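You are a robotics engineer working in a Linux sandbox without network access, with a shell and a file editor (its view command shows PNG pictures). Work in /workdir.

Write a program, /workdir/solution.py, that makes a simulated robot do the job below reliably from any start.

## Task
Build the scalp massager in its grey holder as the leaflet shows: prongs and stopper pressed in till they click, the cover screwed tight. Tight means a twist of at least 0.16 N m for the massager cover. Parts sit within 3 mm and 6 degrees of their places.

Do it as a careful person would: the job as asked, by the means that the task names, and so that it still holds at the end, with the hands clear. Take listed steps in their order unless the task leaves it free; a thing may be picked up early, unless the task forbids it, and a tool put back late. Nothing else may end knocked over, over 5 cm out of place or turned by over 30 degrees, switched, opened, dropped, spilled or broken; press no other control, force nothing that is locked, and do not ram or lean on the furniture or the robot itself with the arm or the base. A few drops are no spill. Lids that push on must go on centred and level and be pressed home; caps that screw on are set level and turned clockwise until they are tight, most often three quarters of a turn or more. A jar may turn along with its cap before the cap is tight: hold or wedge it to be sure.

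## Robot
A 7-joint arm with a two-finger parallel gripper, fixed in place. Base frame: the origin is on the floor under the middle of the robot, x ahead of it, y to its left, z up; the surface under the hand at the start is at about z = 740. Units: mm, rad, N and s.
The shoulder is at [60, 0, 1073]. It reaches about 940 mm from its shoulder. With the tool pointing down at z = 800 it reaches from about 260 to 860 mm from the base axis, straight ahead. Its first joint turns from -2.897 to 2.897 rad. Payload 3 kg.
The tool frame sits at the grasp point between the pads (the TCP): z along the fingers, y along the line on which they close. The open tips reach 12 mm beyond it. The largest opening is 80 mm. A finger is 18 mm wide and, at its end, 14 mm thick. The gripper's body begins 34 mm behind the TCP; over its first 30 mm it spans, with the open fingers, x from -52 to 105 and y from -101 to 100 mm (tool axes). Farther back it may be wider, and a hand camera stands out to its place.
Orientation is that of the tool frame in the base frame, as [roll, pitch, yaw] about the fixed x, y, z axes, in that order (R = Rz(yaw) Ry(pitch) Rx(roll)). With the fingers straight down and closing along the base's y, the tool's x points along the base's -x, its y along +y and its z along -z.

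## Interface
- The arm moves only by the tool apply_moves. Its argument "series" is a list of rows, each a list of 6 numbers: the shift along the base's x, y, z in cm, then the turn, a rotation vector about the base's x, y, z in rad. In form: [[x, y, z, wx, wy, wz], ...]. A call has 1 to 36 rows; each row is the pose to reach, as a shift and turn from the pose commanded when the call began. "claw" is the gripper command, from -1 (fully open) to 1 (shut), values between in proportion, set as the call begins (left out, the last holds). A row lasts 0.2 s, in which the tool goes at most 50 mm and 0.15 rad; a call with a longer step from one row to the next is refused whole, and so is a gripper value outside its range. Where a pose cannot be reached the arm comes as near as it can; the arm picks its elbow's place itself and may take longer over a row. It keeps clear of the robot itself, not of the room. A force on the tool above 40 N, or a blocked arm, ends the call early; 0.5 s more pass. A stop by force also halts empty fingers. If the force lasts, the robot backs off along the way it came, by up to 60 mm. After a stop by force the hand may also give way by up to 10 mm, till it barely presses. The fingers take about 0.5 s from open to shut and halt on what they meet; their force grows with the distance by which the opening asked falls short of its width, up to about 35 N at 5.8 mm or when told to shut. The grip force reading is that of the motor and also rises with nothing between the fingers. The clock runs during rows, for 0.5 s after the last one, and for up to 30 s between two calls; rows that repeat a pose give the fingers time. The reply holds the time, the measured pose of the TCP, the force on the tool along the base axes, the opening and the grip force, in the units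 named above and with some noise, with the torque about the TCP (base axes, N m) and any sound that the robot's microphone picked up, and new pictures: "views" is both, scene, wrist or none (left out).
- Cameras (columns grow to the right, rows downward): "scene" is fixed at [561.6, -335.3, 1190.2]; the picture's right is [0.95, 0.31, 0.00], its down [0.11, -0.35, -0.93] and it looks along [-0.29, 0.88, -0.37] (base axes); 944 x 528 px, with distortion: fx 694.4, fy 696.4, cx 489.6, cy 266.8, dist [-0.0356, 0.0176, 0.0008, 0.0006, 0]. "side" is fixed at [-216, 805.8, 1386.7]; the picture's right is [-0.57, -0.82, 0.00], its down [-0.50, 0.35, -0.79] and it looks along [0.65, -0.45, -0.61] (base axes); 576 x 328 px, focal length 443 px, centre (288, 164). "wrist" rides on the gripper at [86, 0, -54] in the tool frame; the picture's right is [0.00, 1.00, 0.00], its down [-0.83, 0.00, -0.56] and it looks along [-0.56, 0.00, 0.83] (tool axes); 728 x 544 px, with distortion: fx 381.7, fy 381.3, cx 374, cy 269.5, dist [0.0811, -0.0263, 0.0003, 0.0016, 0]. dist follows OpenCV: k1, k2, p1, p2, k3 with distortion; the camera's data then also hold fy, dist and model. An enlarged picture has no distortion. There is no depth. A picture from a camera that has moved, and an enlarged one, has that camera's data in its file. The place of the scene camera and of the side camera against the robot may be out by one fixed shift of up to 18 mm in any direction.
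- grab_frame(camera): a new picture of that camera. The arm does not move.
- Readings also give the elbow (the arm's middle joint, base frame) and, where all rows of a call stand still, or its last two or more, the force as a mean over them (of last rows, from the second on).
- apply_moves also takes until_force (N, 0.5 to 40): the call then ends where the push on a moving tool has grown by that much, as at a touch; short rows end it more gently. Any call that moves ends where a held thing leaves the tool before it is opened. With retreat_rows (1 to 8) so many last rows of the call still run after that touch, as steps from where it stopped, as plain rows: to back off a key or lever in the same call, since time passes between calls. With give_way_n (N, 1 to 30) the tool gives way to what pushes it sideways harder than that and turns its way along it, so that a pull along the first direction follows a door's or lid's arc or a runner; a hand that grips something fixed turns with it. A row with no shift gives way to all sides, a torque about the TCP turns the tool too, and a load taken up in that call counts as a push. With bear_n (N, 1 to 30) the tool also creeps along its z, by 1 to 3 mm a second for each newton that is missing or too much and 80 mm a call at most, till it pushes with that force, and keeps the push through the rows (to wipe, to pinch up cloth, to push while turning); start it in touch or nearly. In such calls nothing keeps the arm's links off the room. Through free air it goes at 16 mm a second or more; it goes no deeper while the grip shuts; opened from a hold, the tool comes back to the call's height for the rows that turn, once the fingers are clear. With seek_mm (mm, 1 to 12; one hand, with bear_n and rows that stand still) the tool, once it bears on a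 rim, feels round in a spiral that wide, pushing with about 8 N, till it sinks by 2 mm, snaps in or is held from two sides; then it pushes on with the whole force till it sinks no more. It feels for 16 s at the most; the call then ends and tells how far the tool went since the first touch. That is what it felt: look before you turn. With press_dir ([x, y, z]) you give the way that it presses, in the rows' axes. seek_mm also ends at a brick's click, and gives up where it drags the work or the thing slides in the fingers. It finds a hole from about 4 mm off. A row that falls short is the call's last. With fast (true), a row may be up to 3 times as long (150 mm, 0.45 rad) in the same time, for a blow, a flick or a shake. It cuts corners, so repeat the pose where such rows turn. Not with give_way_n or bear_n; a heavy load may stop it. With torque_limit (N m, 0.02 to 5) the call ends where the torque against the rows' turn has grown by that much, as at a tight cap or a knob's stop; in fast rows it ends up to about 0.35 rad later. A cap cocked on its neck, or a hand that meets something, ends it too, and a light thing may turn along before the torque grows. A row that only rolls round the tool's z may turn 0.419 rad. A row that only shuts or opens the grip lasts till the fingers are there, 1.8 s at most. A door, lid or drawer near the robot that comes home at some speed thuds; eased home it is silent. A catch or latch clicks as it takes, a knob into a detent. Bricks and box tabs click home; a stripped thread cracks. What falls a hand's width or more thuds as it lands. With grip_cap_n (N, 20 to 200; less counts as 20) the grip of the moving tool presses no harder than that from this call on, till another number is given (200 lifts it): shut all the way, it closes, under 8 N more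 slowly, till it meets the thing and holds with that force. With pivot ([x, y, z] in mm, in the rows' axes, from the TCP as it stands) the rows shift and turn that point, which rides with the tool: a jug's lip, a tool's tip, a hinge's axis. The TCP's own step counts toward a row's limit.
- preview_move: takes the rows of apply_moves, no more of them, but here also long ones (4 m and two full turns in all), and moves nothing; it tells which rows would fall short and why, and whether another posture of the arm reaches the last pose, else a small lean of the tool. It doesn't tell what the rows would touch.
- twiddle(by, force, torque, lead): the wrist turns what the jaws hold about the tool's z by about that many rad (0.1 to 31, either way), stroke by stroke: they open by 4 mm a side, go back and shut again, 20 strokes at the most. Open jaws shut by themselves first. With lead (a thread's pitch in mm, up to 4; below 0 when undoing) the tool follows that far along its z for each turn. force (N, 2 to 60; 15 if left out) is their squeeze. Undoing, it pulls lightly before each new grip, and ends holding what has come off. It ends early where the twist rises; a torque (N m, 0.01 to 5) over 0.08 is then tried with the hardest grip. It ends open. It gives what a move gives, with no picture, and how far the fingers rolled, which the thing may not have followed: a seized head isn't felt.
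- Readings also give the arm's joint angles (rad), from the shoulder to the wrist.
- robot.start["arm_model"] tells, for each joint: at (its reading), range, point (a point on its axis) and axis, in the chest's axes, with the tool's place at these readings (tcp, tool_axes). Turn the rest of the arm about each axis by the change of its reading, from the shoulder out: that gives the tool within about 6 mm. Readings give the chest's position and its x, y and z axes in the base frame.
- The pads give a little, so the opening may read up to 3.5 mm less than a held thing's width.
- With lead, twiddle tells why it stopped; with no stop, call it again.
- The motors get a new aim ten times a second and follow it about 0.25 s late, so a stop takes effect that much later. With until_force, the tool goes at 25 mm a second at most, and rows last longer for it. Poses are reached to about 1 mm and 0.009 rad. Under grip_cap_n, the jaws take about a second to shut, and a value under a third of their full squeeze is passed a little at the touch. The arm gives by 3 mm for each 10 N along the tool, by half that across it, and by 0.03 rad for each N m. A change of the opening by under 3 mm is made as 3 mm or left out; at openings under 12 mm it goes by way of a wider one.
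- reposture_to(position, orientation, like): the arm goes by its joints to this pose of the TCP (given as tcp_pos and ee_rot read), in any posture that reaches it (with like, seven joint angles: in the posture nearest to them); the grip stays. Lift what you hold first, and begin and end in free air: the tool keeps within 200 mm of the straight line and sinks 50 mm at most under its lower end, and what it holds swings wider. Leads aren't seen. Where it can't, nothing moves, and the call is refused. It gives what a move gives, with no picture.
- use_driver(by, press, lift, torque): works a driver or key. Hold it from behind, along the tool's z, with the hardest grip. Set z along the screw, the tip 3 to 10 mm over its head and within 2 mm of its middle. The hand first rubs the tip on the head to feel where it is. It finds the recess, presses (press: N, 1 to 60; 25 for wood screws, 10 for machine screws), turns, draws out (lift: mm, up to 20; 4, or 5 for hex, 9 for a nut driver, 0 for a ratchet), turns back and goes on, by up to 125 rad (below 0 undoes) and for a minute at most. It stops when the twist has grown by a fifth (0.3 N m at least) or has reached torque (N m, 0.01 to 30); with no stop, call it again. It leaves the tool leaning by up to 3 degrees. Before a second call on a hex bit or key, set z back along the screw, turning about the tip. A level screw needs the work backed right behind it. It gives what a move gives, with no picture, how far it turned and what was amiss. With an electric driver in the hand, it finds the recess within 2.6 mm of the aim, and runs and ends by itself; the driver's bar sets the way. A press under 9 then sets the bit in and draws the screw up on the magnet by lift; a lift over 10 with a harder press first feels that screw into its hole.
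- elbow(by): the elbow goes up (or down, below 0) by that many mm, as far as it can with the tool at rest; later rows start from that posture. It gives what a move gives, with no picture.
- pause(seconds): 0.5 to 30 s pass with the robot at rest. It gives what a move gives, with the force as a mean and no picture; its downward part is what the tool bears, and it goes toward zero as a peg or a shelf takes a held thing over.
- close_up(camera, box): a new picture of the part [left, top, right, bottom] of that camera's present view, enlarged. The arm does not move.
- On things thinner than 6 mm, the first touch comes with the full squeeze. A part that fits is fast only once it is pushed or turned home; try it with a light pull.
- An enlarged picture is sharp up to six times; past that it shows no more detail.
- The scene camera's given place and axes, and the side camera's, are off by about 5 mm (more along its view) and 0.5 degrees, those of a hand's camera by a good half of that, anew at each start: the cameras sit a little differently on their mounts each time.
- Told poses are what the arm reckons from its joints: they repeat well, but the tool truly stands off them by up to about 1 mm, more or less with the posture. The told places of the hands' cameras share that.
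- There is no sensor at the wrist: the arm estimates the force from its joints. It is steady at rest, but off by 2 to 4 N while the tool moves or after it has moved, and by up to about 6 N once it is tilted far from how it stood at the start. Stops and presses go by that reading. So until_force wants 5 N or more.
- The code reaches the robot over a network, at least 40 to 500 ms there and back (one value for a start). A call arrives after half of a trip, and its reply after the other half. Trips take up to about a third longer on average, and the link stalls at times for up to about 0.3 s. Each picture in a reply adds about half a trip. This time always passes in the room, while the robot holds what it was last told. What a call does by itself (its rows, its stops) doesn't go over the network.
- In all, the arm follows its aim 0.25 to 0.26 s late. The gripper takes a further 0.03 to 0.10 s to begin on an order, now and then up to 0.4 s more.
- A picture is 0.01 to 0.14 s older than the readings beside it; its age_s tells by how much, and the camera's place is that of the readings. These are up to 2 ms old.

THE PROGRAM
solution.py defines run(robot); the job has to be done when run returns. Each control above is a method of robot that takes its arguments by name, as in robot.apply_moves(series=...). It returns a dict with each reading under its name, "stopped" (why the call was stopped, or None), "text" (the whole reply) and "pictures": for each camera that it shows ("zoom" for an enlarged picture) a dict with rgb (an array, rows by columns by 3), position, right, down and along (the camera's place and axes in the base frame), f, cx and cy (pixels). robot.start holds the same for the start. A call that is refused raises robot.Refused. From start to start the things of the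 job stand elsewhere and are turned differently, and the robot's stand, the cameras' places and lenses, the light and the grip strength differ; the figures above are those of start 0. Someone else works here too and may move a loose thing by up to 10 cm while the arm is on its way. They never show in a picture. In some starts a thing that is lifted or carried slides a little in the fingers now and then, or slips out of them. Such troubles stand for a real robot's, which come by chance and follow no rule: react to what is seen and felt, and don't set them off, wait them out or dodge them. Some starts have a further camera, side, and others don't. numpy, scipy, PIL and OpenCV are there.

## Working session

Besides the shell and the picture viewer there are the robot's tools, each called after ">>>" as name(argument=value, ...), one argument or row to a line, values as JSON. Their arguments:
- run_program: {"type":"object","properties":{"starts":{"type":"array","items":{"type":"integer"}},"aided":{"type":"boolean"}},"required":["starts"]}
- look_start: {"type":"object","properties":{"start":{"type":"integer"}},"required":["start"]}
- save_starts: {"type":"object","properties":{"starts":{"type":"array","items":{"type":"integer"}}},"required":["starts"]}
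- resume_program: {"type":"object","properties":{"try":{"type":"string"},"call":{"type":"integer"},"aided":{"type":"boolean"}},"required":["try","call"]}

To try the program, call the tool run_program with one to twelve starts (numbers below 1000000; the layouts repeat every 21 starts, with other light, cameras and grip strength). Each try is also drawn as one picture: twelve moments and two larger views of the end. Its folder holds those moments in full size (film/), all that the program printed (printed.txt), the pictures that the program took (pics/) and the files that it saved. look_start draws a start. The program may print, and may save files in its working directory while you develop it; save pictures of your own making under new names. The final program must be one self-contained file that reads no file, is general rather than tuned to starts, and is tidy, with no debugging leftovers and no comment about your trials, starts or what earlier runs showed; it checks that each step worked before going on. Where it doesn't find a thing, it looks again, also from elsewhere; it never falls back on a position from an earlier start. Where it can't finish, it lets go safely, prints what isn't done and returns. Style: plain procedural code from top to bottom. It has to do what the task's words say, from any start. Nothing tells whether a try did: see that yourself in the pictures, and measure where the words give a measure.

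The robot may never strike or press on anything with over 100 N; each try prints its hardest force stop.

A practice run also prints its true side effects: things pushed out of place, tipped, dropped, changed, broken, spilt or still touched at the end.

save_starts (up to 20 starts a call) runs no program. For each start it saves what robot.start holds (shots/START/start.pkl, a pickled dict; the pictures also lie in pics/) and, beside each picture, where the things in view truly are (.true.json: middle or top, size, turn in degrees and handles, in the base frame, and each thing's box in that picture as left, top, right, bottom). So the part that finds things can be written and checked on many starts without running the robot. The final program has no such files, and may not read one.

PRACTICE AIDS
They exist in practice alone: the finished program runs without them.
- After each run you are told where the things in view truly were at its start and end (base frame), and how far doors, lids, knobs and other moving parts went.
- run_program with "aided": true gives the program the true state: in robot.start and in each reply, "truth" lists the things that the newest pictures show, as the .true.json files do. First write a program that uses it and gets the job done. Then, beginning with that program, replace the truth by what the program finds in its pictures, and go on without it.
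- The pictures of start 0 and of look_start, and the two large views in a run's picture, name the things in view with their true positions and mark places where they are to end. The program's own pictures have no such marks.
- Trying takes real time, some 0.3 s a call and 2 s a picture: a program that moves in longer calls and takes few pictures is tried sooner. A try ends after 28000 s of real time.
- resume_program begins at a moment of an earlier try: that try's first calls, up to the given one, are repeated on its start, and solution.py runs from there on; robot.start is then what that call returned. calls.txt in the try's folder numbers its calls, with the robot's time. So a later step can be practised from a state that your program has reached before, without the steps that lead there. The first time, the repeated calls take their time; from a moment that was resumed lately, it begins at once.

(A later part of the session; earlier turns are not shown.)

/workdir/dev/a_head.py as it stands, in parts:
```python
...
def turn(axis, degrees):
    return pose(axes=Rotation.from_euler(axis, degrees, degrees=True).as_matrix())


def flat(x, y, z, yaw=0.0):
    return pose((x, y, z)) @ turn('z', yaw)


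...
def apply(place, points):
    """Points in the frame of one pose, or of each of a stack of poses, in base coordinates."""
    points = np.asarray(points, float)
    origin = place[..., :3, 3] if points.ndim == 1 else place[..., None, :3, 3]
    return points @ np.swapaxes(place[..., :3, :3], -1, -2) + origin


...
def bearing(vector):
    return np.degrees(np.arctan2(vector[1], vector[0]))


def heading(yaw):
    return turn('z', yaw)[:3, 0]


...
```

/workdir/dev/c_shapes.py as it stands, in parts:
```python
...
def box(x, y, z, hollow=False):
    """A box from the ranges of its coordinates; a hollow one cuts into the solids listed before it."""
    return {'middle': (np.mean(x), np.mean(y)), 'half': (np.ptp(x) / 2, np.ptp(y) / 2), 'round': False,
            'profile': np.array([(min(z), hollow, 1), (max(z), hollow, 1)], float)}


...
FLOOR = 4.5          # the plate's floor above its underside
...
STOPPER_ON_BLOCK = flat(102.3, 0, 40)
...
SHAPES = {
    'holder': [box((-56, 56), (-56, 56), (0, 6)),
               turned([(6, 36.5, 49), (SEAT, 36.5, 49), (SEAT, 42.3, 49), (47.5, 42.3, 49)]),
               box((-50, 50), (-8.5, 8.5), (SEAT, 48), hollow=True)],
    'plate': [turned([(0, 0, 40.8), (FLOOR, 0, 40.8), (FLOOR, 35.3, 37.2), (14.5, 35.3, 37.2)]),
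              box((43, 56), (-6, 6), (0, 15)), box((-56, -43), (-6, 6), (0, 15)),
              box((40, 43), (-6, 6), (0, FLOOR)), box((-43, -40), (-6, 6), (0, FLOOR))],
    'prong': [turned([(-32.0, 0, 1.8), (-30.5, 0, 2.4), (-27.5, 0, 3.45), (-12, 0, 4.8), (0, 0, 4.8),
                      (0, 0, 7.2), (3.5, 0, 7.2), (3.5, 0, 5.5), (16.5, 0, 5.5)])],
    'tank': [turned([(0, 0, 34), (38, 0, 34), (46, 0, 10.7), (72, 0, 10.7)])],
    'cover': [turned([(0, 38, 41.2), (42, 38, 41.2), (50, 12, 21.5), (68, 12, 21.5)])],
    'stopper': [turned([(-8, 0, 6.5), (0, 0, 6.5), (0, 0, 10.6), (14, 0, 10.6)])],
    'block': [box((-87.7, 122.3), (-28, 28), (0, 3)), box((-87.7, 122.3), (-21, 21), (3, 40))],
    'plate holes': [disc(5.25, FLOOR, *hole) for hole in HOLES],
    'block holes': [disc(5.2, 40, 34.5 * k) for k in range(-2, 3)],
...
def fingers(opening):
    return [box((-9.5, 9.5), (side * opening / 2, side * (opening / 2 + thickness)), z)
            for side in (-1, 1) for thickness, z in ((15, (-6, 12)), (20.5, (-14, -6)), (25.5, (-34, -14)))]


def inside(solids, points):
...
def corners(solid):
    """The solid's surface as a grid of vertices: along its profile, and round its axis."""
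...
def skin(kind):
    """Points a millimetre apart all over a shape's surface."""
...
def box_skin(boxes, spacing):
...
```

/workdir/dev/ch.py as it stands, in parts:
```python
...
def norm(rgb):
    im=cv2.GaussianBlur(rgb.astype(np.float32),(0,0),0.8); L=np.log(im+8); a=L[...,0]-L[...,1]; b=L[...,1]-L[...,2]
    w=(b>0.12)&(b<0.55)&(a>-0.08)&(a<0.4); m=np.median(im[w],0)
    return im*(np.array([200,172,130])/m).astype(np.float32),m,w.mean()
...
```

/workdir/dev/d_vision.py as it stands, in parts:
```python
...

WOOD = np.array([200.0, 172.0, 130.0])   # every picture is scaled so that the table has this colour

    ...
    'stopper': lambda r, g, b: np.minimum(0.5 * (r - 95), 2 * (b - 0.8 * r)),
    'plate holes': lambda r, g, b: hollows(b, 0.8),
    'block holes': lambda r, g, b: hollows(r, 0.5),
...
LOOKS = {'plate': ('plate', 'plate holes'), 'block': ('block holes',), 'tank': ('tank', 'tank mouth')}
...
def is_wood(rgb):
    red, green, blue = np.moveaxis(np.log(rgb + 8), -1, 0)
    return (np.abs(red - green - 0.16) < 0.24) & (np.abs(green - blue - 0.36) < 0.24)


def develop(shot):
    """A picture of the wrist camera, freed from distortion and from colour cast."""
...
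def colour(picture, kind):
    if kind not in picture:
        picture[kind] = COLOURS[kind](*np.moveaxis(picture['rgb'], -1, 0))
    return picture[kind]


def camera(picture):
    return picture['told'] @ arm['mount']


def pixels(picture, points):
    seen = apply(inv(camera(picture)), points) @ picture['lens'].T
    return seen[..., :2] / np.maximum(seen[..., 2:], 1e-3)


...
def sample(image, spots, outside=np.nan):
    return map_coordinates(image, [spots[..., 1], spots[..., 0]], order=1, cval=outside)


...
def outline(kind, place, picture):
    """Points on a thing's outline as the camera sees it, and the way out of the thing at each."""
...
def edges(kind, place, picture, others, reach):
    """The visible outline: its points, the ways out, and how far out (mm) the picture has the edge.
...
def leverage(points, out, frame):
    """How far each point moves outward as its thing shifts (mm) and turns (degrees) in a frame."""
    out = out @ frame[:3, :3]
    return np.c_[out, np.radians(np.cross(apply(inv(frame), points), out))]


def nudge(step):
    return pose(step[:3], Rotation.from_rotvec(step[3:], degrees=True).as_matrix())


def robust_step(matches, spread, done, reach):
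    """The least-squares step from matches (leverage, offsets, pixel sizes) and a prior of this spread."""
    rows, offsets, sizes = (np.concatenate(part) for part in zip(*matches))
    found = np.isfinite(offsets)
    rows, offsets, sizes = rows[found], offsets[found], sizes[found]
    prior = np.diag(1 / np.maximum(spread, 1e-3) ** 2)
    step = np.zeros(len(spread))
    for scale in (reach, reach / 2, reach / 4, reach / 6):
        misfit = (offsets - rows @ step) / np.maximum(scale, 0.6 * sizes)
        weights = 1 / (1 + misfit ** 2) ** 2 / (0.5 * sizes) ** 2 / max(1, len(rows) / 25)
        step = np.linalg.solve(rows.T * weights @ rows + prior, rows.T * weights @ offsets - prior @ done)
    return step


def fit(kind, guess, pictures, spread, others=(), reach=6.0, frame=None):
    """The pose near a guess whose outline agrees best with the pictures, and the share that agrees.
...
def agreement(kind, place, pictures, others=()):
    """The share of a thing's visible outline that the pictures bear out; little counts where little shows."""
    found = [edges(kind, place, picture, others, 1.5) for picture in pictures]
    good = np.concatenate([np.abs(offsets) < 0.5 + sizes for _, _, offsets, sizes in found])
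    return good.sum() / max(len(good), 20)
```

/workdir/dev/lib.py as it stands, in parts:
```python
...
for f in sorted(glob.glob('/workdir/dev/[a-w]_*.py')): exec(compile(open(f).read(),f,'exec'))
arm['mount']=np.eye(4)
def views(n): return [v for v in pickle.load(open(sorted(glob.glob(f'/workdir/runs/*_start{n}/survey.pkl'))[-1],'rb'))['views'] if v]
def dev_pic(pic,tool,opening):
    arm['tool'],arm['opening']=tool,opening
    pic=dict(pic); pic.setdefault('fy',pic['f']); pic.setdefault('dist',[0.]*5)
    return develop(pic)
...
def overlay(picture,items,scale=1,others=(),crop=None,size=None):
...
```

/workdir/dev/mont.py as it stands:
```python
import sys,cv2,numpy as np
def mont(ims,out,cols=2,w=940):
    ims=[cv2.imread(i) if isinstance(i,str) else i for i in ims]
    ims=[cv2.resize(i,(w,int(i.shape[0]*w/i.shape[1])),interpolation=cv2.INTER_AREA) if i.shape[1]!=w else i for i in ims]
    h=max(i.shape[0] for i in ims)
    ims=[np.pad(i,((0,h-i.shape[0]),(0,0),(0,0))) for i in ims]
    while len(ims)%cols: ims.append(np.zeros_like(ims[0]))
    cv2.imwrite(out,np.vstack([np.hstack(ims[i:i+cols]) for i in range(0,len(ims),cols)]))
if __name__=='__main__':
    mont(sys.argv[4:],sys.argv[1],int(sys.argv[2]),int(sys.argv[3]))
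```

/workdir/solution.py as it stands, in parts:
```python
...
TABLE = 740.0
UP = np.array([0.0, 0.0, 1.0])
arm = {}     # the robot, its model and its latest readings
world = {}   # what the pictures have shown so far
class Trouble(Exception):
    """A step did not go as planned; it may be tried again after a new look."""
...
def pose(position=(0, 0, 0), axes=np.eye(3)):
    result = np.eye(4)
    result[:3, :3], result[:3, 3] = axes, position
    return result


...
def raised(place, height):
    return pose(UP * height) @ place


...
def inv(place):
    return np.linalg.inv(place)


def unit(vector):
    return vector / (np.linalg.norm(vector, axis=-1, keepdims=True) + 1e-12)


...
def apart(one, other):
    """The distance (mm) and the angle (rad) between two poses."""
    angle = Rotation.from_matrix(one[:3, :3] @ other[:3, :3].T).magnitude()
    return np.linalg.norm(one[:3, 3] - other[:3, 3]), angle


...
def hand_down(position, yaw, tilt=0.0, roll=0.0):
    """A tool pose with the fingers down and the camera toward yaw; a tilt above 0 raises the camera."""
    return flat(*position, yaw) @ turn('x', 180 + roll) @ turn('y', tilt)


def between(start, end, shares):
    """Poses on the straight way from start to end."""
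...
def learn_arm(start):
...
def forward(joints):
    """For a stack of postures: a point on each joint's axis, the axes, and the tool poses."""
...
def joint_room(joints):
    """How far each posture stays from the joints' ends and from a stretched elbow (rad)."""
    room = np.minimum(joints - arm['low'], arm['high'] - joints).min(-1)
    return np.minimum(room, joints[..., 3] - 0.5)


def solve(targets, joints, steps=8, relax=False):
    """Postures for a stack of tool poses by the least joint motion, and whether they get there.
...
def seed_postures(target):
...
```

```bash
cd /workdir; python3 - <<'E'
s=open('dev/c_shapes.py').read()
s=s.replace("(0, 0, 40.8), (FLOOR, 0, 40.8)","(0, 0, 41.1), (FLOOR, 0, 41.1)").replace("box((43, 56), (-6, 6), (0, 15)), box((-56, -43), (-6, 6), (0, 15))","box((43.3, 55.7), (-6, 6), (0, 14.7)), box((-55.7, -43.3), (-6, 6), (0, 14.7))")
s=s.replace("box((40, 43), (-6, 6), (0, FLOOR)), box((-43, -40), (-6, 6), (0, FLOOR))","box((-44, 44), (-6, 6), (0, FLOOR))")
s=s.replace("""[(-32.0, 0, 1.8), (-30.5, 0, 2.4), (-27.5, 0, 3.45), (-12, 0, 4.8), (0, 0, 4.8),
                      (0, 0, 7.2), (3.5, 0, 7.2), (3.5, 0, 5.5), (16.5, 0, 5.5)]""","""[(-31.6, 0, 2.0), (-30.5, 0, 2.6), (-27.5, 0, 3.65), (-12, 0, 4.9), (0, 0, 4.9), (0, 0, 7.0),
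                      (3.5, 0, 7.1), (3.5, 0, 5.6), (15.9, 0, 5.6), (16.6, 0, 5.0)]""")
s=s.replace("(0, 38, 41.2), (42, 38, 41.2), (50, 12, 21.5), (68, 12, 21.5)","(0, 38, 41.2), (40, 38, 41.2), (42.2, 36, 39.6), (50, 12, 21.8), (67, 12, 21.8), (68, 12, 21)")
s=s.replace("(0, 0, 10.6), (14, 0, 10.6)","(0, 0, 10.6), (13, 0, 10.6), (14, 0, 9.6)")
s=s.replace("    'plate holes': [","    'leaflet': [box((-210, 210), (0, 2), (0, 297))],\n    'plate holes': [")
open('dev/c_shapes.py','w').write(s)
s=open('dev/d_vision.py').read()
s=s.replace("    'plate holes': lambda","    'leaflet': lambda r, g, b: b - 0.8 * r + 5,\n    'plate holes': lambda")
open('dev/d_vision.py','w').write(s)
E
cat > dev/e_search.py <<'E'

# ---------------------------------------------------------------- finding things on the table

SPAN = 500   # the maps reach this far to each side of world['middle']

# How each thing rests, the height at which it is best told from above, and the turns worth trying.
RESTING = {
    'holder': (np.eye(4), 6, range(0, 90, 10)),
    'leaflet': (turn('x', -27), 0, range(0, 360, 6)),
    'block': (np.eye(4), 40, range(0, 180, 4)),
    'stopper': (flat(0, 0, 40), 54, [0]),
    'plate': (np.eye(4), 9, range(0, 180, 10)),
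    'tank': (np.eye(4), 38, [0]),
    'cover': (np.eye(4), 42, [0]),
    'prong': (flat(8, 0, 6.9) @ turn('y', 83), 7, range(0, 180, 12)),
}


def cells(points, size):
    """Row and column of the map cell under each point."""
    index = np.clip(np.rint((points[..., :2] - world['middle'][:2] + SPAN) / size), 0, 2 * SPAN // size)
    return index[..., 0].astype(int), index[..., 1].astype(int)


def top_view(pictures, test, height, size):
    """For each map cell at this height, the share of the pictures that show it and pass the test there."""
    steps = np.arange(-SPAN, SPAN + 1, size)
    grid = np.stack(np.meshgrid(steps, steps, [0], indexing='ij'), -1)[:, :, 0] + [*world['middle'][:2], height]
    layers = []
    for picture in pictures:
        image = np.where(picture['rgb'].any(-1), test(picture), np.nan).astype(np.float32)
        for solid in fingers(picture['opening']):
            spots = pixels(picture, apply(picture['tool'], corners(solid).reshape(-1, 3)))
            cv2.fillConvexPoly(image, cv2.convexHull(spots.astype(np.int32)), np.nan)
        layers.append(sample(image, pixels(picture, grid)))
    return np.nansum(layers, 0) / np.maximum(np.isfinite(layers).sum(0), 1)


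def round_kernel(radius):
    return cv2.getStructuringElement(cv2.MORPH_ELLIPSE, (2 * int(radius) + 1,) * 2)


def stamp(look, place, size):
    """A filter that answers with 1 where a thing, turned as given, is seen from above."""
    spots = np.rint(apply(place, skin(look))[:, :2] / size).astype(int)
    half = np.abs(spots).max() + 3
    shape = np.zeros((2 * half + 1,) * 2, np.float32)
    shape[tuple((spots + half).T)] = 1
    band = cv2.dilate(shape, round_kernel(2)) - shape
    return shape / shape.sum() - band / band.sum()


def lie_down(place):
    """The pose in which a prong comes to rest here, on the table or on the holder's or block's foot."""
    way = heading(bearing(place[:3, 2]))
    z, _, radius = SHAPES['prong'][0]['profile'].T
    points = np.array([*place[:2, 3], TABLE + 0.5]) + z[:, None] * way
    ground = np.zeros(len(z))
    for thing in known('holder', 'block'):
        foot = SHAPES[thing['kind']][:1]
        ground[inside(foot, apply(inv(thing['place']), points))] = foot[0]['profile'][-1, 0]
    slopes = np.linspace(-0.2, 0.4, 61)
    heights = (ground + radius - slopes[:, None] * (z + 5)).max(1)
    slope = slopes[heights.argmin()]
    height = TABLE + heights.min() + 5 * slope
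    return flat(*place[:2, 3], height, bearing(way)) @ turn('y', 90 - np.degrees(np.arcsin(slope)))


def fit_resting(kind, guess, pictures, others, reach):
    if kind != 'prong':
        return fit(kind, guess, pictures, (reach, reach, 0.7, 0, 0, 10), others, reach)
    guess, _ = fit(kind, lie_down(guess), pictures, (reach, reach, 3, 4, 4, 15), others, reach)
    return fit(kind, lie_down(guess), pictures, (2, 2, 1, 3, 3, 5), others, 2)


def known(*kinds, but=None):
    return [thing for thing in world['things'] if thing is not but and (not kinds or thing['kind'] in kinds)]


def search(kind, pictures, count=1):
    """Add up to count things of this kind that the pictures show to the known ones."""
    rest, height, yaws = RESTING[kind]
    look = LOOKS.get(kind, [kind])[0]
    size = {'leaflet': 8, 'holder': 4}.get(kind, 2)
    share = top_view(pictures, lambda picture: colour(picture, look) > 0, TABLE + height, size)
    if kind == 'prong':
        share -= cv2.morphologyEx(share, cv2.MORPH_OPEN, round_kernel(9))
    if kind != 'holder':
        share *= world['area'][::size // 2, ::size // 2]
    for thing in known(kind):
        share = erase(share, thing, size)
    stamps = [stamp(look, turn('z', yaw) @ rest, size) for yaw in yaws]
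    for _ in range(count + 4):
        scores = np.array([cv2.filter2D(share, -1, each, borderType=cv2.BORDER_CONSTANT) for each in stamps])
        if count == 0 or scores.max() < 0.08:
            return
        k, *cell = np.unravel_index(scores.argmax(), scores.shape)
        spot = world['middle'][:2] - SPAN + size * np.array(cell)
        guesses = [flat(*spot, TABLE, yaws[k] + flip) @ rest for flip in (0, 180)[:1 + (kind == 'prong')]]
        place, quality = max((fit_resting(kind, guess, pictures, known(), 3 * size) for guess in guesses), key=second)
        print('     try', kind, np.round(place[:3, 3], 1), round(scores.max(), 2), round(quality, 2)) if DEBUG else 0
        if quality > 0.5:
            world['things'].append({'kind': kind, 'place': place, 'set': False})
            count -= 1
        share = erase(share, {'kind': look, 'place': place if quality > 0.5 else guesses[0]}, size)


def second(pair):
    return pair[1]


def erase(image, thing, size, margin=3):
    covered = np.zeros(image.shape, np.uint8)
    covered[cells(apply(thing['place'], skin(thing['kind'])), size)] = 1
    return image * (cv2.dilate(covered, round_kernel(margin / size)) == 0)


def map_table(pictures):
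    """Where bare wood shows, and the table's extent."""
    wood = top_view(pictures, lambda picture: is_wood(picture['rgb']), TABLE, 2) > 0.15
    wood = cv2.morphologyEx(wood.astype(np.uint8), cv2.MORPH_OPEN, round_kernel(4))
    _, labels, stats, _ = cv2.connectedComponentsWithStats(wood)
    top = labels == 1 + stats[1:, cv2.CC_STAT_AREA].argmax()
    world['wood'] = wood
    world['table'] = cv2.fillConvexPoly(np.zeros_like(wood), cv2.convexHull(cv2.findNonZero(top.astype(np.uint8))), 1)
    world['area'] = world['table']

E
sed -i "s/^arm\['mount'\]=np.eye(4)/arm['mount']=np.eye(4); DEBUG=False/" dev/lib.py
cat > dev/t2.py <<'E'
exec(open('/workdir/dev/lib.py').read())
DEBUG='-v' in sys.argv
NAMES={'prong plate':('plate',7.5),'oil tank':('tank',36),'roller prong':('prong',-8.15),'massager cover':('cover',34),'filler stopper':('stopper',3)}
def load(n):
    V=views(n); P=[dev_pic(v['pic'],v['tool'],v['opening']) for v in V]; T={}
    for v in V:
        for t in (v['truth'] if isinstance(v['truth'],list) else v['truth']['things']): T[(t['name'],tuple(t['centre']))]=t
    return P,list(T.values())
if __name__=='__main__':
  ims=[]
  for n in [int(a) for a in sys.argv[1:] if a!='-v'] or range(20):
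    P,T=load(n); t0=time.time(); world.clear(); world['things']=[]; world['middle']=camera(P[0])[:3,3]
    search('holder',P[:1]); first=bool(known())
    if not first: world['middle']=camera(P[1])[:3,3]; search('holder',P[1:2])
    world['middle']=known()[0]['place'][:3,3]; P=P[1:]; map_table(P)
    h=known()[0]; h['place'],q=fit_resting('holder',h['place'],P,[],4)
    for k,c in (('leaflet',1),('block',1),('cover',1),('tank',1),('plate',1),('stopper',1),('prong',5)):
        search(k,P,c)
        if k=='leaflet': world['area']=cv2.dilate(world['table'],round_kernel(15))
        if k=='block' and known('block'):
            b=known('block')[0]; b['place']=max(((p,fit('stopper',p@STOPPER_ON_BLOCK,P,(2,2,1,0,0,0))[1]) for p in (b['place'],b['place']@turn('z',180))),key=second)[0]
    out=[]
    for t in T:
        if t['name'] in NAMES:
            k,z=NAMES[t['name']]; c=[apply(x['place'],[0,0,z])-t['centre'] for x in known(k)]
            e=min(c,key=np.linalg.norm) if c else np.full(3,99)
            if np.linalg.norm(e)>4: out.append((k,t['centre'],e.round(1).tolist()))
    print(n,first,len(known()),round(time.time()-t0,1),[(x['kind'][:2],round(float(agreement(x['kind'],x['place'],P,known(but=x))),2)) for x in known()],out)
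    pickle.dump(dict(world),open(f'/tmp/w{n}.pkl','wb'))
    ims.append(overlay(P[0],[(x['kind'],x['place']) for x in known()],1.3,known()))
  mont(ims[:4],'/tmp/a.png',2,946)
E
python3 dev/t2.py -v 0 1 2>&1 | head -80
```

```text
     try holder [414.2 444.4 739.5] 0.85 0.96
     try leaflet [597.1 719.3 740.1] 0.64 0.03
     try leaflet [194.3 658.  740.1] 0.34 0.03
     try leaflet [560.6 430.7 739.8] 0.33 0.04
     try leaflet [261.2 738.4 739.9] 0.13 0.07
     try leaflet [590.  486.4 740. ] 0.1 0.06
     try block [340.7 331.8 740.2] 0.63 0.71
     try cover [562.9 386.9 739.8] 0.66 0.62
     try tank [411.8 592.5 740.1] 0.73 0.56
     try plate [194.2 474.7 740.2] 0.79 0.75
     try stopper [408.8 257.5 780.3] 0.8 0.78
     try prong [238.1 632.3 746.9] 0.8 0.91
     try prong [483.3 237.4 747.7] 0.67 0.9
     try prong [502.4 465.8 748.6] 0.64 0.94
     try prong [302.6 515.3 747.2] 0.64 0.96
     try prong [423.3 382.  753.6] 0.58 0.89
0 True 11 8.8 [('ho', 0.79), ('bl', 0.7), ('co', 0.62), ('ta', 0.56), ('pl', 0.75), ('st', 0.78), ('pr', 0.91), ('pr', 0.9), ('pr', 0.94), ('pr', 0.96), ('pr', 0.89)] [('tank', [415.0, 595.0, 776.0], [-3.2, -2.5, 0.1]), ('prong', [245.0, 628.0, 746.0], [-3.0, -2.9, -0.0]), ('prong', [434.0, 380.0, 750.0], [-3.8, -1.2, 0.8])]
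     try holder [806.7 -29.9 739.6] 0.71 0.76
     try leaflet [994.5  60.6 740. ] 0.44 0.82
     try block [662.3 -72.6 740.3] 0.57 0.91
     try cover [ 754.1 -163.6  739.7] 0.7 0.52
     try tank [914.8 175.9 739.7] 0.63 0.68
     try plate [782.6 186.  739.8] 0.8 0.8
     try stopper [ 662.9 -174.   779.8] 0.81 0.61
     try prong [618.  -90.2 747.7] 0.79 0.95
     try prong [ 884.2 -119.5  747.7] 0.78 0.8
     try prong [ 7.206e+02 -3.000e-01  7.468e+02] 0.67 0.9
     try prong [848.1  39.2 748.4] 0.63 0.92
     try prong [795.5 -16.7 753.5] 0.61 0.92
1 True 12 7.2 [('ho', 0.86), ('le', 0.82), ('bl', 0.91), ('co', 0.52), ('ta', 0.68), ('pl', 0.8), ('st', 0.61), ('pr', 0.95), ('pr', 0.8), ('pr', 0.9), ('pr', 0.92), ('pr', 0.92)] []
```

```bash
cd /workdir; python3 - <<'E'
s=open('dev/e_search.py').read()
s=s.replace('''def top_view(pictures, test, height, size):
    """For each map cell at this height, the share of the pictures that show it and pass the test there."""
    steps = np.arange(-SPAN, SPAN + 1, size)
    grid = np.stack(np.meshgrid(steps, steps, [0], indexing='ij'), -1)[:, :, 0] + [*world['middle'][:2], height]
    layers = []
''','''def cell_points(size, height=TABLE):
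    steps = np.arange(-SPAN, SPAN + 1, size)
    return np.stack(np.meshgrid(steps, steps, [0], indexing='ij'), -1)[:, :, 0] + [*world['middle'][:2], height]


def top_view(pictures, test, height, size):
    """For each map cell at this height, the share of the pictures that show it and pass the test there."""
    grid, layers = cell_points(size, height), []
''')
s=s.replace("""        if count == 0 or scores.max() < 0.08:
            return
""","""        if kind == 'leaflet':
            scores *= [(cell_points(size) - world['middle']) @ heading(yaw + 90) > 0 for yaw in yaws]
        if scores.max() < 0.08:
            return
""")
s=s.replace("""            count -= 1
""","""            count -= 1
        if count == 0:
            return
""").replace("quality > 0.5","quality > 0.4")
s=s.replace("        spot = world['middle'][:2] - SPAN + size * np.array(cell)\n","        spot = cell_points(size)[tuple(cell)][:2]\n")
s=s.replace("print('     try', kind, np.round(place[:3, 3], 1), round(scores.max(), 2), round(quality, 2)) if DEBUG else 0","print('     try', kind, np.round(place[:3, 3], 1), round(scores.max(), 2), round(quality, 2)) if DEBUG or quality < 0.5 else 0  # DEV")
open('dev/e_search.py','w').write(s)
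E
sed -i 's/np.linalg.norm(e)>4/np.linalg.norm(e)>6/; s/\[(x\[.kind.\]\[:2\],round(float(agreement(x\[.kind.\],x\[.place.\],P,known(but=x))),2)) for x in known()\]/" ".join(x["kind"][:2]+str(int(100*agreement(x["kind"],x["place"],P,known(but=x)))) for x in known())/' dev/t2.py; python3 dev/t2.py 2>&1 | tail -70
```

```text
     try holder [-291.1  653.8  740. ] 0.24 0.01
     try block [381.1 422.4 739.7] 0.32 0.4
     try cover [580.2 455.6 739.6] 0.59 0.39
     try cover [608.6 763.  740. ] 0.18 0.0
     try cover [642.8 622.2 739.8] 0.17 0.05
     try cover [730.2 693.3 739.6] 0.12 0.05
     try cover [552.4 475.7 739.9] 0.11 0.03
     try tank [350.1 781.1 739.8] 0.61 0.39
     try tank [355.8 761.  740.1] 0.15 0.08
     try tank [635.5 829.8 739.9] 0.14 0.07
     try plate [295.2 554.4 739.8] 0.7 0.47
     try stopper [452.9 350.1 779.9] 0.68 0.44
     try prong [194.3 603.7 746.7] 0.56 0.39
10 False 10 7.9 ho45 le79 bl39 pl47 st43 pr65 pr75 pr71 pr63 pr56 [('tank', [346.0, 784.0, 776.0], [99, 99, 99]), ('prong', [187.0, 600.0, 746.0], [169.3, 32.6, -0.6]), ('cover', [582.0, 453.0, 774.0], [99, 99, 99])]
     try leaflet [889.6  47.3 740.2] 0.59 0.44
     try prong [600.  471.  746.9] 0.65 0.39
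11 True 12 6.6 ho91 le44 bl92 co65 ta68 pl70 st75 pr90 pr89 pr92 pr86 pr92 []
     try holder [172.3 537.9 740. ] 0.38 0.14
     try holder [544.8 509.5 739.8] 0.34 0.27
     try holder [517.5 740.5 740. ] 0.22 0.09
     try holder [ 44.9 901.2 740. ] 0.17 0.01
     try holder [315.3 828.8 740. ] 0.12 0.34
     try leaflet [496.9 814.1 740. ] 0.46 0.06
     try leaflet [470.2 646.7 740. ] 0.53 0.08
     try leaflet [301.7 897.8 740.1] 0.38 0.13
     try leaflet [230.2 449.1 740.2] 0.32 0.13
     try leaflet [709.5 593.8 740.3] 0.15 0.07
     try plate [174.  967.1 740. ] 0.64 0.15
12 False 11 9.2 ho83 bl73 co61 ta55 pl68 st65 pr89 pr87 pr98 pr90 pr79 []
     try leaflet [ 793.7 -626.   740. ] 0.51 0.44
13 True 12 6.5 ho93 le44 bl80 co65 ta60 pl77 st53 pr98 pr92 pr79 pr93 pr95 []
     try block [470.8 420.5 739.7] 0.44 0.48
     try cover [688.1 441.2 739.7] 0.59 0.42
     try tank [554.6 685.5 739.8] 0.63 0.44
     try stopper [540.4 346.8 779.7] 0.75 0.47
14 True 12 6.3 ho55 le61 bl46 co42 ta43 pl57 st47 pr86 pr56 pr63 pr74 pr77 [('plate', [269.0, 626.0, 747.0], [7.4, -0.7, 0.3]), ('tank', [549.0, 690.0, 776.0], [5.6, -4.5, -0.2])]
     try holder [655.1 293.9 739.9] 0.84 0.49
     try leaflet [826.6 217.5 739.5] 0.64 0.5
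     try block [529.6 384.1 739.8] 0.39 0.43
     try cover [546.3 223.9 739.7] 0.61 0.33
     try cover [720.9  76.6 739.8] 0.18 0.04
     try cover [853.6 154.4 740. ] 0.17 0.05
     try cover [550.4 248.1 740. ] 0.09 0.05
     try tank [862.3 396.2 739.8] 0.58 0.35
     try tank [915.4 116.4 740. ] 0.13 0.03
     try tank [836.2 400.4 740.1] 0.1 0.05
     try plate [693.5 473.1 739.7] 0.68 0.48
15 True 10 6.5 ho46 le49 bl41 pl48 st63 pr83 pr53 pr61 pr54 pr51 [('tank', [866.0, 398.0, 776.0], [99, 99, 99]), ('prong', [448.0, 191.0, 746.0], [-62.2, 115.2, -0.6]), ('cover', [546.0, 221.0, 774.0], [99, 99, 99])]
16 True 12 6.2 ho70 le88 bl76 co59 ta50 pl77 st56 pr79 pr80 pr92 pr87 pr75 []
17 True 12 6.4 ho87 le79 bl61 co50 ta68 pl75 st63 pr90 pr79 pr54 pr85 pr58 [('prong', [558.0, 294.0, 746.0], [4.0, 5.9, -0.7]), ('prong', [702.0, 426.0, 746.0], [5.0, 4.4, -2.0]), ('prong', [466.0, 243.0, 746.0], [5.1, 4.1, -0.8]), ('cover', [649.0, 328.0, 774.0], [3.7, 4.7, -0.3]), ('stopper', [554.0, 244.0, 783.0], [5.2, 3.9, -0.5])]
     try leaflet [230.3 788.2 740. ] 0.54 0.05
     try leaflet [291.  654.7 740. ] 0.35 0.07
     try leaflet [-75.1 646.3 740. ] 0.2 0.03
     try leaflet [-107.1  711.2  740. ] 0.08 0.29
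     try stopper [-15.5 530.6 780. ] 0.55 0.14
     try stopper [-15.5 481.4 780. ] 0.45 0.24
     try stopper [  5.8 468.3 780. ] 0.54 0.2
     try stopper [ 143.  1013.4  780. ] 0.44 0.37
     try stopper [118.3 398.4 780. ] 0.44 0.11
     try prong [-155.5  577.7  747. ] 0.5 0.39
     try prong [-161.4  571.9  747.1] 0.51 0.21
     try prong [-179.   559.9  747.2] 0.37 0.26
     try prong [235.2 980.1 747.1] 0.19 0.25
     try prong [250.5 971.3 746.9] 0.13 0.16
18 True 9 10.5 ho36 bl78 co63 ta53 pl89 pr83 pr60 pr74 pr75 [('prong', [336.0, 412.0, 746.0], [-14.4, 64.2, 2.0]), ('stopper', [530.0, 474.0, 783.0], [99, 99, 99])]
     try leaflet [587.1 760.6 740.1] 0.72 0.47
     try cover [577.8 572.  740.3] 0.67 0.47
     try tank [404.8 749.7 740.2] 0.62 0.49
     try stopper [403.4 422.5 780. ] 0.79 0.48
19 True 12 6.7 ho72 le47 bl48 co46 ta49 pl66 st48 pr77 pr73 pr58 pr60 pr58 []
```

```bash
cd /workdir; python3 - <<'E'
import pickle,numpy as np
s=pickle.load(open('shots/7/start.pkl','rb')); print(np.round(s['arm_model']['point'])); print(np.round(s['arm_model']['axis'],2)); print(s['arm_model']['tcp'], s['arm_model']['at']); print(s.keys())
E
ls runs/013_start7/pics | head -20; cat runs/013_start7/calls.txt | head; df -h /workdir | tail -1; grep -h -o "heard.*" runs/007_start7/printed.txt | head -3
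```

```text
[[ 60.   0.   0.]
 [ 60.   0.   0.]
 [ 58.  -6. 316.]
 [ 80.  73. 318.]
 [174. 420. 160.]
 [174. 420. 160.]
 [197. 505.  53.]]
[[ 0.    0.    1.  ]
 [-0.96  0.27  0.  ]
 [-0.01 -0.02  1.  ]
 [-0.97  0.26 -0.  ]
 [ 0.21  0.78 -0.59]
 [-0.97  0.26  0.  ]
 [ 0.    0.   -1.  ]]
[196.9, 505.2, -47.4] [1.29905, -0.02112, 0.00716, 2.21779, 0.00017, 0.94457, 1.30638]
dict_keys(['stopped', 'text', 'time_s', 'tcp_pos', 'ee_rot', 'ft_force', 'ft_torque', 'opening', 'gripper_force', 'joint angles', 'elbow', 'chest position', 'chest axes', 'pictures', 'arm_model'])
000_scene.json
000_scene.png
000_side.json
000_side.png
000_wrist.json
000_wrist.png
004_wrist.json
004_wrist.png
006_wrist.json
006_wrist.png
009_wrist.json
009_wrist.png
011_wrist.json
011_wrist.png
014_wrist.json
014_wrist.png
016_wrist.json
016_wrist.png
1 1.2 s apply_moves
2 8.0 s reposture_to
3 8.8 s apply_moves
4 10.7 s reposture_to
5 12.3 s apply_moves
6 13.6 s reposture_to
7 14.4 s apply_moves
8 16.4 s reposture_to
9 17.2 s apply_moves
10 18.9 s reposture_to
/dev/vda        252G  2.1G   80G   3% /
heard: snap']
```

```bash
cd /workdir; cat > dev/f_room.py <<'E'

# ---------------------------------------------------------------- keeping clear of things

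MARGINS = np.array([0.8, 2, 3.5, 5, 8, 12, 18])
TALLEST = 1010.0   # nothing on the table stands higher than the leaflet


def build_roofs(but=()):
    """Height maps of everything except these things, grown by each of the margins."""
    heights = world['clutter'].copy()
    for thing in known():
        if not any(thing is other for other in but):
            points = apply(thing['place'], skin(thing['kind']))
            np.maximum.at(heights, cells(points, 1), points[:, 2].astype(np.float32))
    roofs, grown = [], 0
    for margin in MARGINS:
        heights = cv2.dilate(heights, round_kernel(round(margin) - grown))
        grown = round(margin)
        roofs.append(heights + np.float32(margin))
    world['roofs'] = np.dstack(roofs)


def margins_kept(points):
    """For each of a stack of point sets, how many of the margins all its points keep."""
    if 'roofs' not in world:
        return (points[..., 2].min(-1)[:, None] > TALLEST + MARGINS).sum(1)
    return (points[..., 2:] > world['roofs'][cells(points, 1)]).all(1).sum(1)


@cache
def hand_skin(opening):
    """Points on the fingers, including the room that they close through, and on the rest of the hand."""
    return box_skin(fingers(opening), 3.0), box_skin(HAND_BODY, 9.0)


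def hand_room(tools, opening, load=None):
    """A grade for the room round the hand and its load at each tool pose: 0 collides, 5 is ample."""
    tips, body = hand_skin(round(opening))
    if load is not None:
        tips = np.r_[tips, apply(load['hold'], skin(load['kind'])[::23])]
    grades = []
    for some in np.array_split(tools, len(tools) // 100 + 1):
        bulk = apply(some, body)
        over_table = (bulk[..., 2].min(1)[:, None] > TABLE + MARGINS).sum(1)
        grades.append(np.minimum(margins_kept(apply(some, tips)), np.minimum(margins_kept(bulk), over_table) - 2))
    return np.clip(np.concatenate(grades), 0, 5)


BALL = unit(np.array([p for p in itertools.product((-2, -1, 0, 1, 2), repeat=3) if max(np.abs(p)) == 2], float))


def arm_clear(joints):
    """Whether forearm and wrist, taken as a row of balls, keep off the table and the things on it."""
    points, axes, tools = forward(joints)
    elbow, wrist = points[:, 3], points[:, 4]
    balls = [(apply(tools, (0, 0, -190)), 52), (wrist + 50 * axes[:, 5], 52), (wrist - 50 * axes[:, 5], 52)]
    balls += [(wrist + share * (elbow - wrist), 55 + 30 * share) for share in (0, 0.2, 0.4, 0.6, 0.8, 1)]
    surface = np.concatenate([middle[:, None] + radius * BALL for middle, radius in balls], 1)
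    return (margins_kept(surface) >= 6) & (surface[..., 2].min(1) > TABLE + 10)


def postures(route):
    """Postures at the first of these tool poses from which the arm can follow them all, the nearest first."""
    joints, good = solve(route[-1], seed_postures(route[-1]), 40, relax=True)
    for target in route[::-1]:
        joints = joints[good]
        if len(joints) == 0:
            return joints
        joints, good = solve(target, joints, 6)
        good &= (joint_room(joints) > 0.08) & (np.abs(joints[:, 2]) < 1.6) & arm_clear(joints)
    return np.array(sorted(joints[good], key=effort))


def effort(joints):
    """What a posture costs: the way there, and nearness to the joints' ends."""
    way = np.abs(joints - arm['joints']) @ (1, 1, 1, 1, 0.7, 0.7, 0.35)
    return way + abs(joints[2]) + 0.5 * abs(joints[4]) + 8 * max(0, 0.35 - joint_room(joints))


def choose(options, load=None, least=1):
    """The best of the options that is clear and within reach, with its posture; or None.

    An option holds a cost, the fingers' opening, and a route: tool poses joined by straight moves.
    """
    options = [option for option in options if all(map(within_reach, option['route']))]
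    for opening in {option['opening'] for option in options}:
        some = [option for option in options if option['opening'] == opening]
        for option, grade in zip(some, hand_room(np.array([option['route'][-1] for option in some]), opening, load)):
            option['grade'] = grade
    best = None
    for option in sorted((option for option in options if option['grade'] >= least), key=price):
        if best and price(option) >= price(best) + best['effort']:
            break
        steps = waypoints(option['route'], 6)
        option['grade'] = hand_room(steps, option['opening'], load).min()
        found = postures(waypoints(option['route'], 45)) if option['grade'] >= least else []
        if len(found):
            option['joints'], option['effort'] = found[0], 0.4 * effort(found[0])
            if not best or price(option) + option['effort'] < price(best) + best['effort']:
                best = option
    return best


def price(option):
    return option['cost'] + (9, 6, 3.5, 2, 1, 0)[option['grade']]


def within_reach(tool):
    return np.linalg.norm(apply(tool, (0, 0, -207)) - arm['points'][0]) < 795


def waypoints(route, spacing):
    found = [route[0][None]]
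    for start, end in zip(route, route[1:]):
        distance, angle = apart(start, end)
        count = int(max(distance, 120 * angle) / spacing) + 1
        found.append(between(start, end, np.arange(1, count + 1) / count))
    return np.concatenate(found)


def lifted(joints, height):
    """A posture like this one with the hand at least so high, drawn in where the arm is far out."""
    tool = forward(joints[None])[2][0]
    target = raised(tool, max(0, height - tool[2, 3]))
    inward = -heading(bearing(tool[:3, 3] - arm['points'][0]))
    for pull in (0, 30, 70, 120):
        found, good = solve(pose(pull * inward) @ target, joints[None], 20)
        if good[0] and joint_room(found[0]) > 0.05:
            return found[0]
    return joints


def joint_path(goal, load):
    """Postures on a clear way to the goal, as low as the things in between allow."""
    ends = np.array([arm['joints'], goal])
    wanted = min(4, hand_room(forward(ends)[2], arm['opening'], load).min())
    for height in (0, 830, 870, 910, 960, 1020, 1090):
        path = np.array([ends[0], lifted(ends[0], height), lifted(goal, height), goal])
        counts = [int(np.abs(b - a).max() / 0.03) + 2 for a, b in zip(path, path[1:])]
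        steps = np.concatenate([np.linspace(a, b, count) for a, b, count in zip(path, path[1:], counts)])
        tools = forward(steps)[2]
        if hand_room(tools, arm['opening'], load).min() >= wanted and arm_clear(steps[6:]).all():
            return path
    raise Trouble('there is no clear way for the arm')

E
cat > dev/g_motion.py <<'E'

# ---------------------------------------------------------------- moving

def note(reply):
    arm['tool'] = pose(reply['tcp_pos'], Rotation.from_euler('xyz', reply['ee_rot']).as_matrix())
    arm['joints'], arm['opening'] = np.array(reply['joint angles']), reply['opening']
    arm['sounds'] += [line for line in reply['text'].splitlines() if line.startswith('heard')]
    return reply


def stay(rows=1, **options):
    return note(arm['robot'].apply_moves(series=[[0.0] * 6] * rows, **options))


def look():
    return develop(stay(views='wrist')['pictures']['wrist'])


def set_opening(width):
    stay(2, claw=float(np.clip(1 - width / 40, -1, 1)))


def glide(target, stride=25.0, **options):
    """Move in a straight line, by stride mm a row. Tells whether a force ended the move."""
    steps = waypoints([arm['tool'], target], min(stride, 17))[1:] if apart(arm['tool'], target)[1] > 0.1 else \
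        waypoints([arm['tool'], target], stride)[1:]
    for batch in np.array_split(steps, len(steps) // 36 + 1):
        shifts = (batch[:, :3, 3] - arm['tool'][:3, 3]) / 10
        turns = Rotation.from_matrix(batch[:, :3, :3] @ arm['tool'][:3, :3].T).as_rotvec()
        if note(arm['robot'].apply_moves(series=np.c_[shifts, turns].tolist(), **options))['stopped']:
            return True
    return False


def settle(target, stride=25.0):
    """Move through free air to a pose, and correct what is left."""
    for _ in range(3):
        if glide(target, stride):
            raise Trouble('the hand met something')
        distance, angle = apart(arm['tool'], target)
        if distance < 0.4 and angle < 0.006:
            return
    if distance > 2.0 or angle > 0.03:
        raise Trouble('the hand did not get to its place')


def travel(goal, load=None):
    """Go by the joints to a posture, in short stretches along a clear way."""
    path = joint_path(goal, load)
    for start, end in zip(path, path[1:]):
        count = int(np.ceil((np.abs(end - start) / (0.6, 0.6, 0.6, 0.6, 1.2, 1.2, 2.0)).max() - 0.01))
        for joints in np.linspace(start, end, count + 1)[1:]:
            tool = forward(joints[None])[2][0]
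            angles = Rotation.from_matrix(tool[:3, :3]).as_euler('xyz')
            reply = arm['robot'].reposture_to(position=tool[:3, 3].tolist(), orientation=angles.tolist(),
                                              like=joints.tolist())
            if note(reply)['stopped']:
                raise Trouble('the arm met something on its way')


def rise(height):
    """Lift the hand straight up to a height, drawing it in where the arm is far out."""
    if arm['tool'][2, 3] < height - 2:
        glide(forward(lifted(arm['joints'], height)[None])[2][0], 35)


def view_from_above(point, height):
    """A picture of a point on the table, from as nearly overhead as the arm can get."""
    outward = bearing(point - arm['points'][0])
    options = []
    for yaw, slant in itertools.product(range(-180, 180, 30), (0, 12, 24, 36)):
        eye = [*point[:2], TABLE] + height * (UP - np.tan(np.radians(slant)) * heading(outward))
        aim = Rotation.from_rotvec(-slant * heading(outward + 90), degrees=True).as_matrix()
        tool = pose(eye, aim) @ hand_down((0, 0, 0), outward + yaw, 34) @ pose(-CAMERA_IN_TOOL)
        options.append({'cost': slant / 5, 'opening': round(arm['opening']), 'route': [tool]})
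    best = choose(options, least=4)
    if best is None:
        raise Trouble('no place to look from')
    travel(best['joints'])
    return look()

E
cat > dev/h_survey.py <<'E'

# ---------------------------------------------------------------- the survey

WANTED = {'cover': 1, 'tank': 1, 'plate': 1, 'stopper': 1, 'prong': 5}


def find_holder():
    """Sweep the camera to both sides of where the hand starts, till the holder shows."""
    facing = bearing(arm['tool'][:3, 3] - arm['points'][0])
    for radius, side in itertools.product((680, 540), (0, -28, 28, -56, 56, -84, 84)):
        world['middle'] = arm['points'][0] + radius * heading(facing + side)
        try:
            search('holder', [view_from_above(world['middle'], 430)])
        except Trouble:
            continue
        if known('holder'):
            world['middle'] = known('holder')[0]['place'][:3, 3].copy()
            return
    raise Trouble('the holder is not to be seen')


def turn_over_holder(height, rolls):
    """Pictures of the holder between which only the last joint turns."""
    out = world['middle'] - arm['points'][0]
    spot = world['middle'] - heading(bearing(out)) * max(0, np.hypot(*out[:2]) - 720)
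    found = postures([hand_down((*spot[:2], height), bearing(out) + 180)])
    if len(found) == 0:
        raise Trouble('the holder is out of reach')
    pictures = []
    for roll in sorted(rolls, key=lambda roll: abs(roll - arm['joints'][6])):
        travel(np.r_[found[0][:6], roll])
        pictures.append(look())
    return pictures


def calibrate(groups):
    """Find how the wrist camera truly sits, from groups of pictures of the holder.

    The arm's own error is the same within a group, so the holder may shift a little between groups.
    """
    holder = known('holder')[0]
    spread = np.r_[[2.0] * 3, [0.3] * 3, 20, 20, 0, 0, 0, 20, [0.6, 0.6, 0.4] * len(groups)]
    done = np.r_[arm['mount'][:3, 3], Rotation.from_matrix(arm['mount'][:3, :3]).as_rotvec(degrees=True),
                 np.zeros(len(spread) - 6)]
    start = holder['place']
    for reach in (10, 7, 4, 2.5, 1.5, 1.2):
        matches = []
        for k, group in enumerate(groups):
            shift = slice(12 + 3 * k, 15 + 3 * k)
            place = pose(done[shift]) @ holder['place']
            for picture in group:
                points, out, offsets, sizes = edges('holder', place, picture, known(but=holder), reach)
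                rows = np.zeros((len(points), len(spread)))
                rows[:, :6], rows[:, 6:12] = -leverage(points, out, camera(picture)), leverage(points, out, place)
                rows[:, shift] = out
                matches.append((rows, offsets, sizes))
        done = done + robust_step(matches, spread, done, reach, 40 * len(matches))
        arm['mount'], holder['place'] = nudge(done[:6]), start @ nudge(done[6:12])
    holder['place'] = pose(done[-3:] * (1, 1, 0)) @ holder['place']
    print('mount', done.round(2)) # DEV


def find_notches(pictures):
    """Turn the holder's pose so that x runs through the notches, where the lip's dark inner edge is missing."""
    holder = known('holder')[0]
    section = [(r, y, SEAT + 1.5) for r in np.arange(39, 46, 0.5) for y in (-5, 0, 5)]
    roughness = []
    for quarter in range(4):
        points = apply(holder['place'] @ turn('z', 90 * quarter), section)
        shades = np.log([sample(picture['rgb'][..., 1], pixels(picture, points)) + 5 for picture in pictures])
        roughness.append(np.nansum(shades.std(1)))
    print('notch', np.round(roughness, 2)) # DEV
    if roughness[0] + roughness[2] > roughness[1] + roughness[3]:
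        holder['place'] = holder['place'] @ turn('z', 90)


def find_parts(pictures):
    """Search the pictures for whatever is still missing. Tells whether all is found."""
    if not known('block'):
        search('block', pictures)
        for block in known('block'):
            ends = [block['place'] @ turn('z', yaw) for yaw in (0, 180)]
            block['place'] = max(ends, key=lambda end: fit('stopper', end @ STOPPER_ON_BLOCK, pictures, [1] * 3 + [0] * 3)[1])
    for kind, count in WANTED.items():
        if len(known(kind)) < count:
            search(kind, pictures, count - len(known(kind)))
    return bool(known('block')) and all(len(known(kind)) == count for kind, count in WANTED.items())


def map_clutter():
    """Whatever covers the wood and is none of the known things counts as a tall obstacle."""
    covered = world['table'] * (1 - world['wood'])
    for thing in known():
        covered = erase(covered, thing, 2, 20)
    covered = cv2.morphologyEx(covered, cv2.MORPH_OPEN, round_kernel(9))
    height = TABLE + 85 if known('leaflet') else TALLEST
    world['clutter'] = (covered.repeat(2, 0).repeat(2, 1)[:-1, :-1] * height).astype(np.float32)


def overhead_spots():
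    """Places to look down from: first four that cover the work area, then more in between."""
    rings = [(215, 45), (190, 0), (330, 22), (330, 67), (90, 45)]
    return [apply(known('holder')[0]['place'], radius * heading(first + 90 * k)) for radius, first in rings for k in range(4)]


def survey():
    rise(1070)
    find_holder()
    high = turn_over_holder(1050, (-2.3, 0.8))
    calibrate([high])
    spots = overhead_spots()
    pictures = [view_from_above(spot, 420) for spot in spots[:4]]
    map_table(pictures + high)
    search('leaflet', pictures + high)
    world['area'] = cv2.dilate(world['table'], round_kernel(15))
    for leaflet in known('leaflet'):
        world['area'] *= apply(inv(flat(*leaflet['place'][:3, 3], bearing(leaflet['place'][:3, 0]))), cell_points(2))[..., 1] < 0
    while not find_parts(pictures + high):
        if len(pictures) == len(spots):
            raise Trouble('not all parts are to be seen')
        pictures.append(view_from_above(spots[len(pictures)], 420))
    map_clutter()
    build_roofs()
    low = turn_over_holder(885, (-2.9, -0.8, 1.3))
    calibrate([high, low])
    find_notches(low)

E
python3 - <<'E'
s=open('/workdir/dev/d_vision.py').read()
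s=s.replace("def robust_step(matches, spread, done, reach):","def robust_step(matches, spread, done, reach, worth=25):")
s=s.replace('''and a prior of this spread."""''','''and a prior of this spread.

    Neighbouring matches err alike, so all of them together count as no more than worth.
    """''').replace("len(rows) / 25","len(rows) / worth")
s=s.replace("    return good.sum() / max(len(good), 20)","    return good.sum() / max(len(good), 0.6 * len(outline(LOOKS.get(kind, [kind])[0], place, pictures[0])[0]), 1)")
s=s.replace("WOOD = np","CAMERA_IN_TOOL = np.array([86.0, 0.0, -54.0])\nWOOD = np")
open('/workdir/dev/d_vision.py','w').write(s)
s=open('/workdir/dev/e_search.py').read()
s=s.replace("quality > 0.4","quality > CONVINCING.get(kind, 0.5)").replace("def cells(","CONVINCING = {'holder': 0.65, 'tank': 0.35, 'cover': 0.35, 'leaflet': 0.3, 'block': 0.4}\n\n\ndef cells(")
s=s.replace("    'prong': (flat(8, 0, 6.9) @ turn('y', 83), 7, range(0, 180, 12)),\n}\n\n\n","    'prong': (flat(8, 0, 6.9) @ turn('y', 83), 7, range(0, 180, 12)),\n}\n")
open('/workdir/dev/e_search.py','w').write(s)
E
cat > dev/z_log.py <<'E'

# ---- development only
import pickle, time, traceback
DEBUG = False
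LOG = []
_look = look
def look():
    p = _look()
    LOG.append(dict(tool=arm['tool'], opening=arm['opening'], joints=arm['joints'], mount=arm['mount'].copy(), by=[f.name for f in traceback.extract_stack()[-4:-1]],
                    things=[dict(t) for t in world['things']]))
    return p
def save_log():
    pickle.dump(dict(log=LOG, world={k: v for k, v in world.items() if k != 'roofs'}, arm={k: v for k, v in arm.items() if k != 'robot'}), open('state.pkl', 'wb'))
E
cat > dev/z_survey.py <<'E'
def run(robot):
    arm.update(robot=robot, sounds=[], mount=np.eye(4), gain=1.0)
    world['things'] = []
    learn_arm(robot.start); note(robot.start)
    t=time.process_time()
    try: survey()
    finally: save_log()
    print('cpu',round(time.process_time()-t,1),len(LOG),'pics')
E
cat > dev/mk.sh <<'E'
#!/bin/bash
cd /workdir; cat dev/[a-w]_*.py dev/z_log.py "$@" > solution.py; python3 -m py_compile solution.py
E
chmod +x dev/mk.sh; dev/mk.sh dev/z_survey.py
```

```text
(no output)
```

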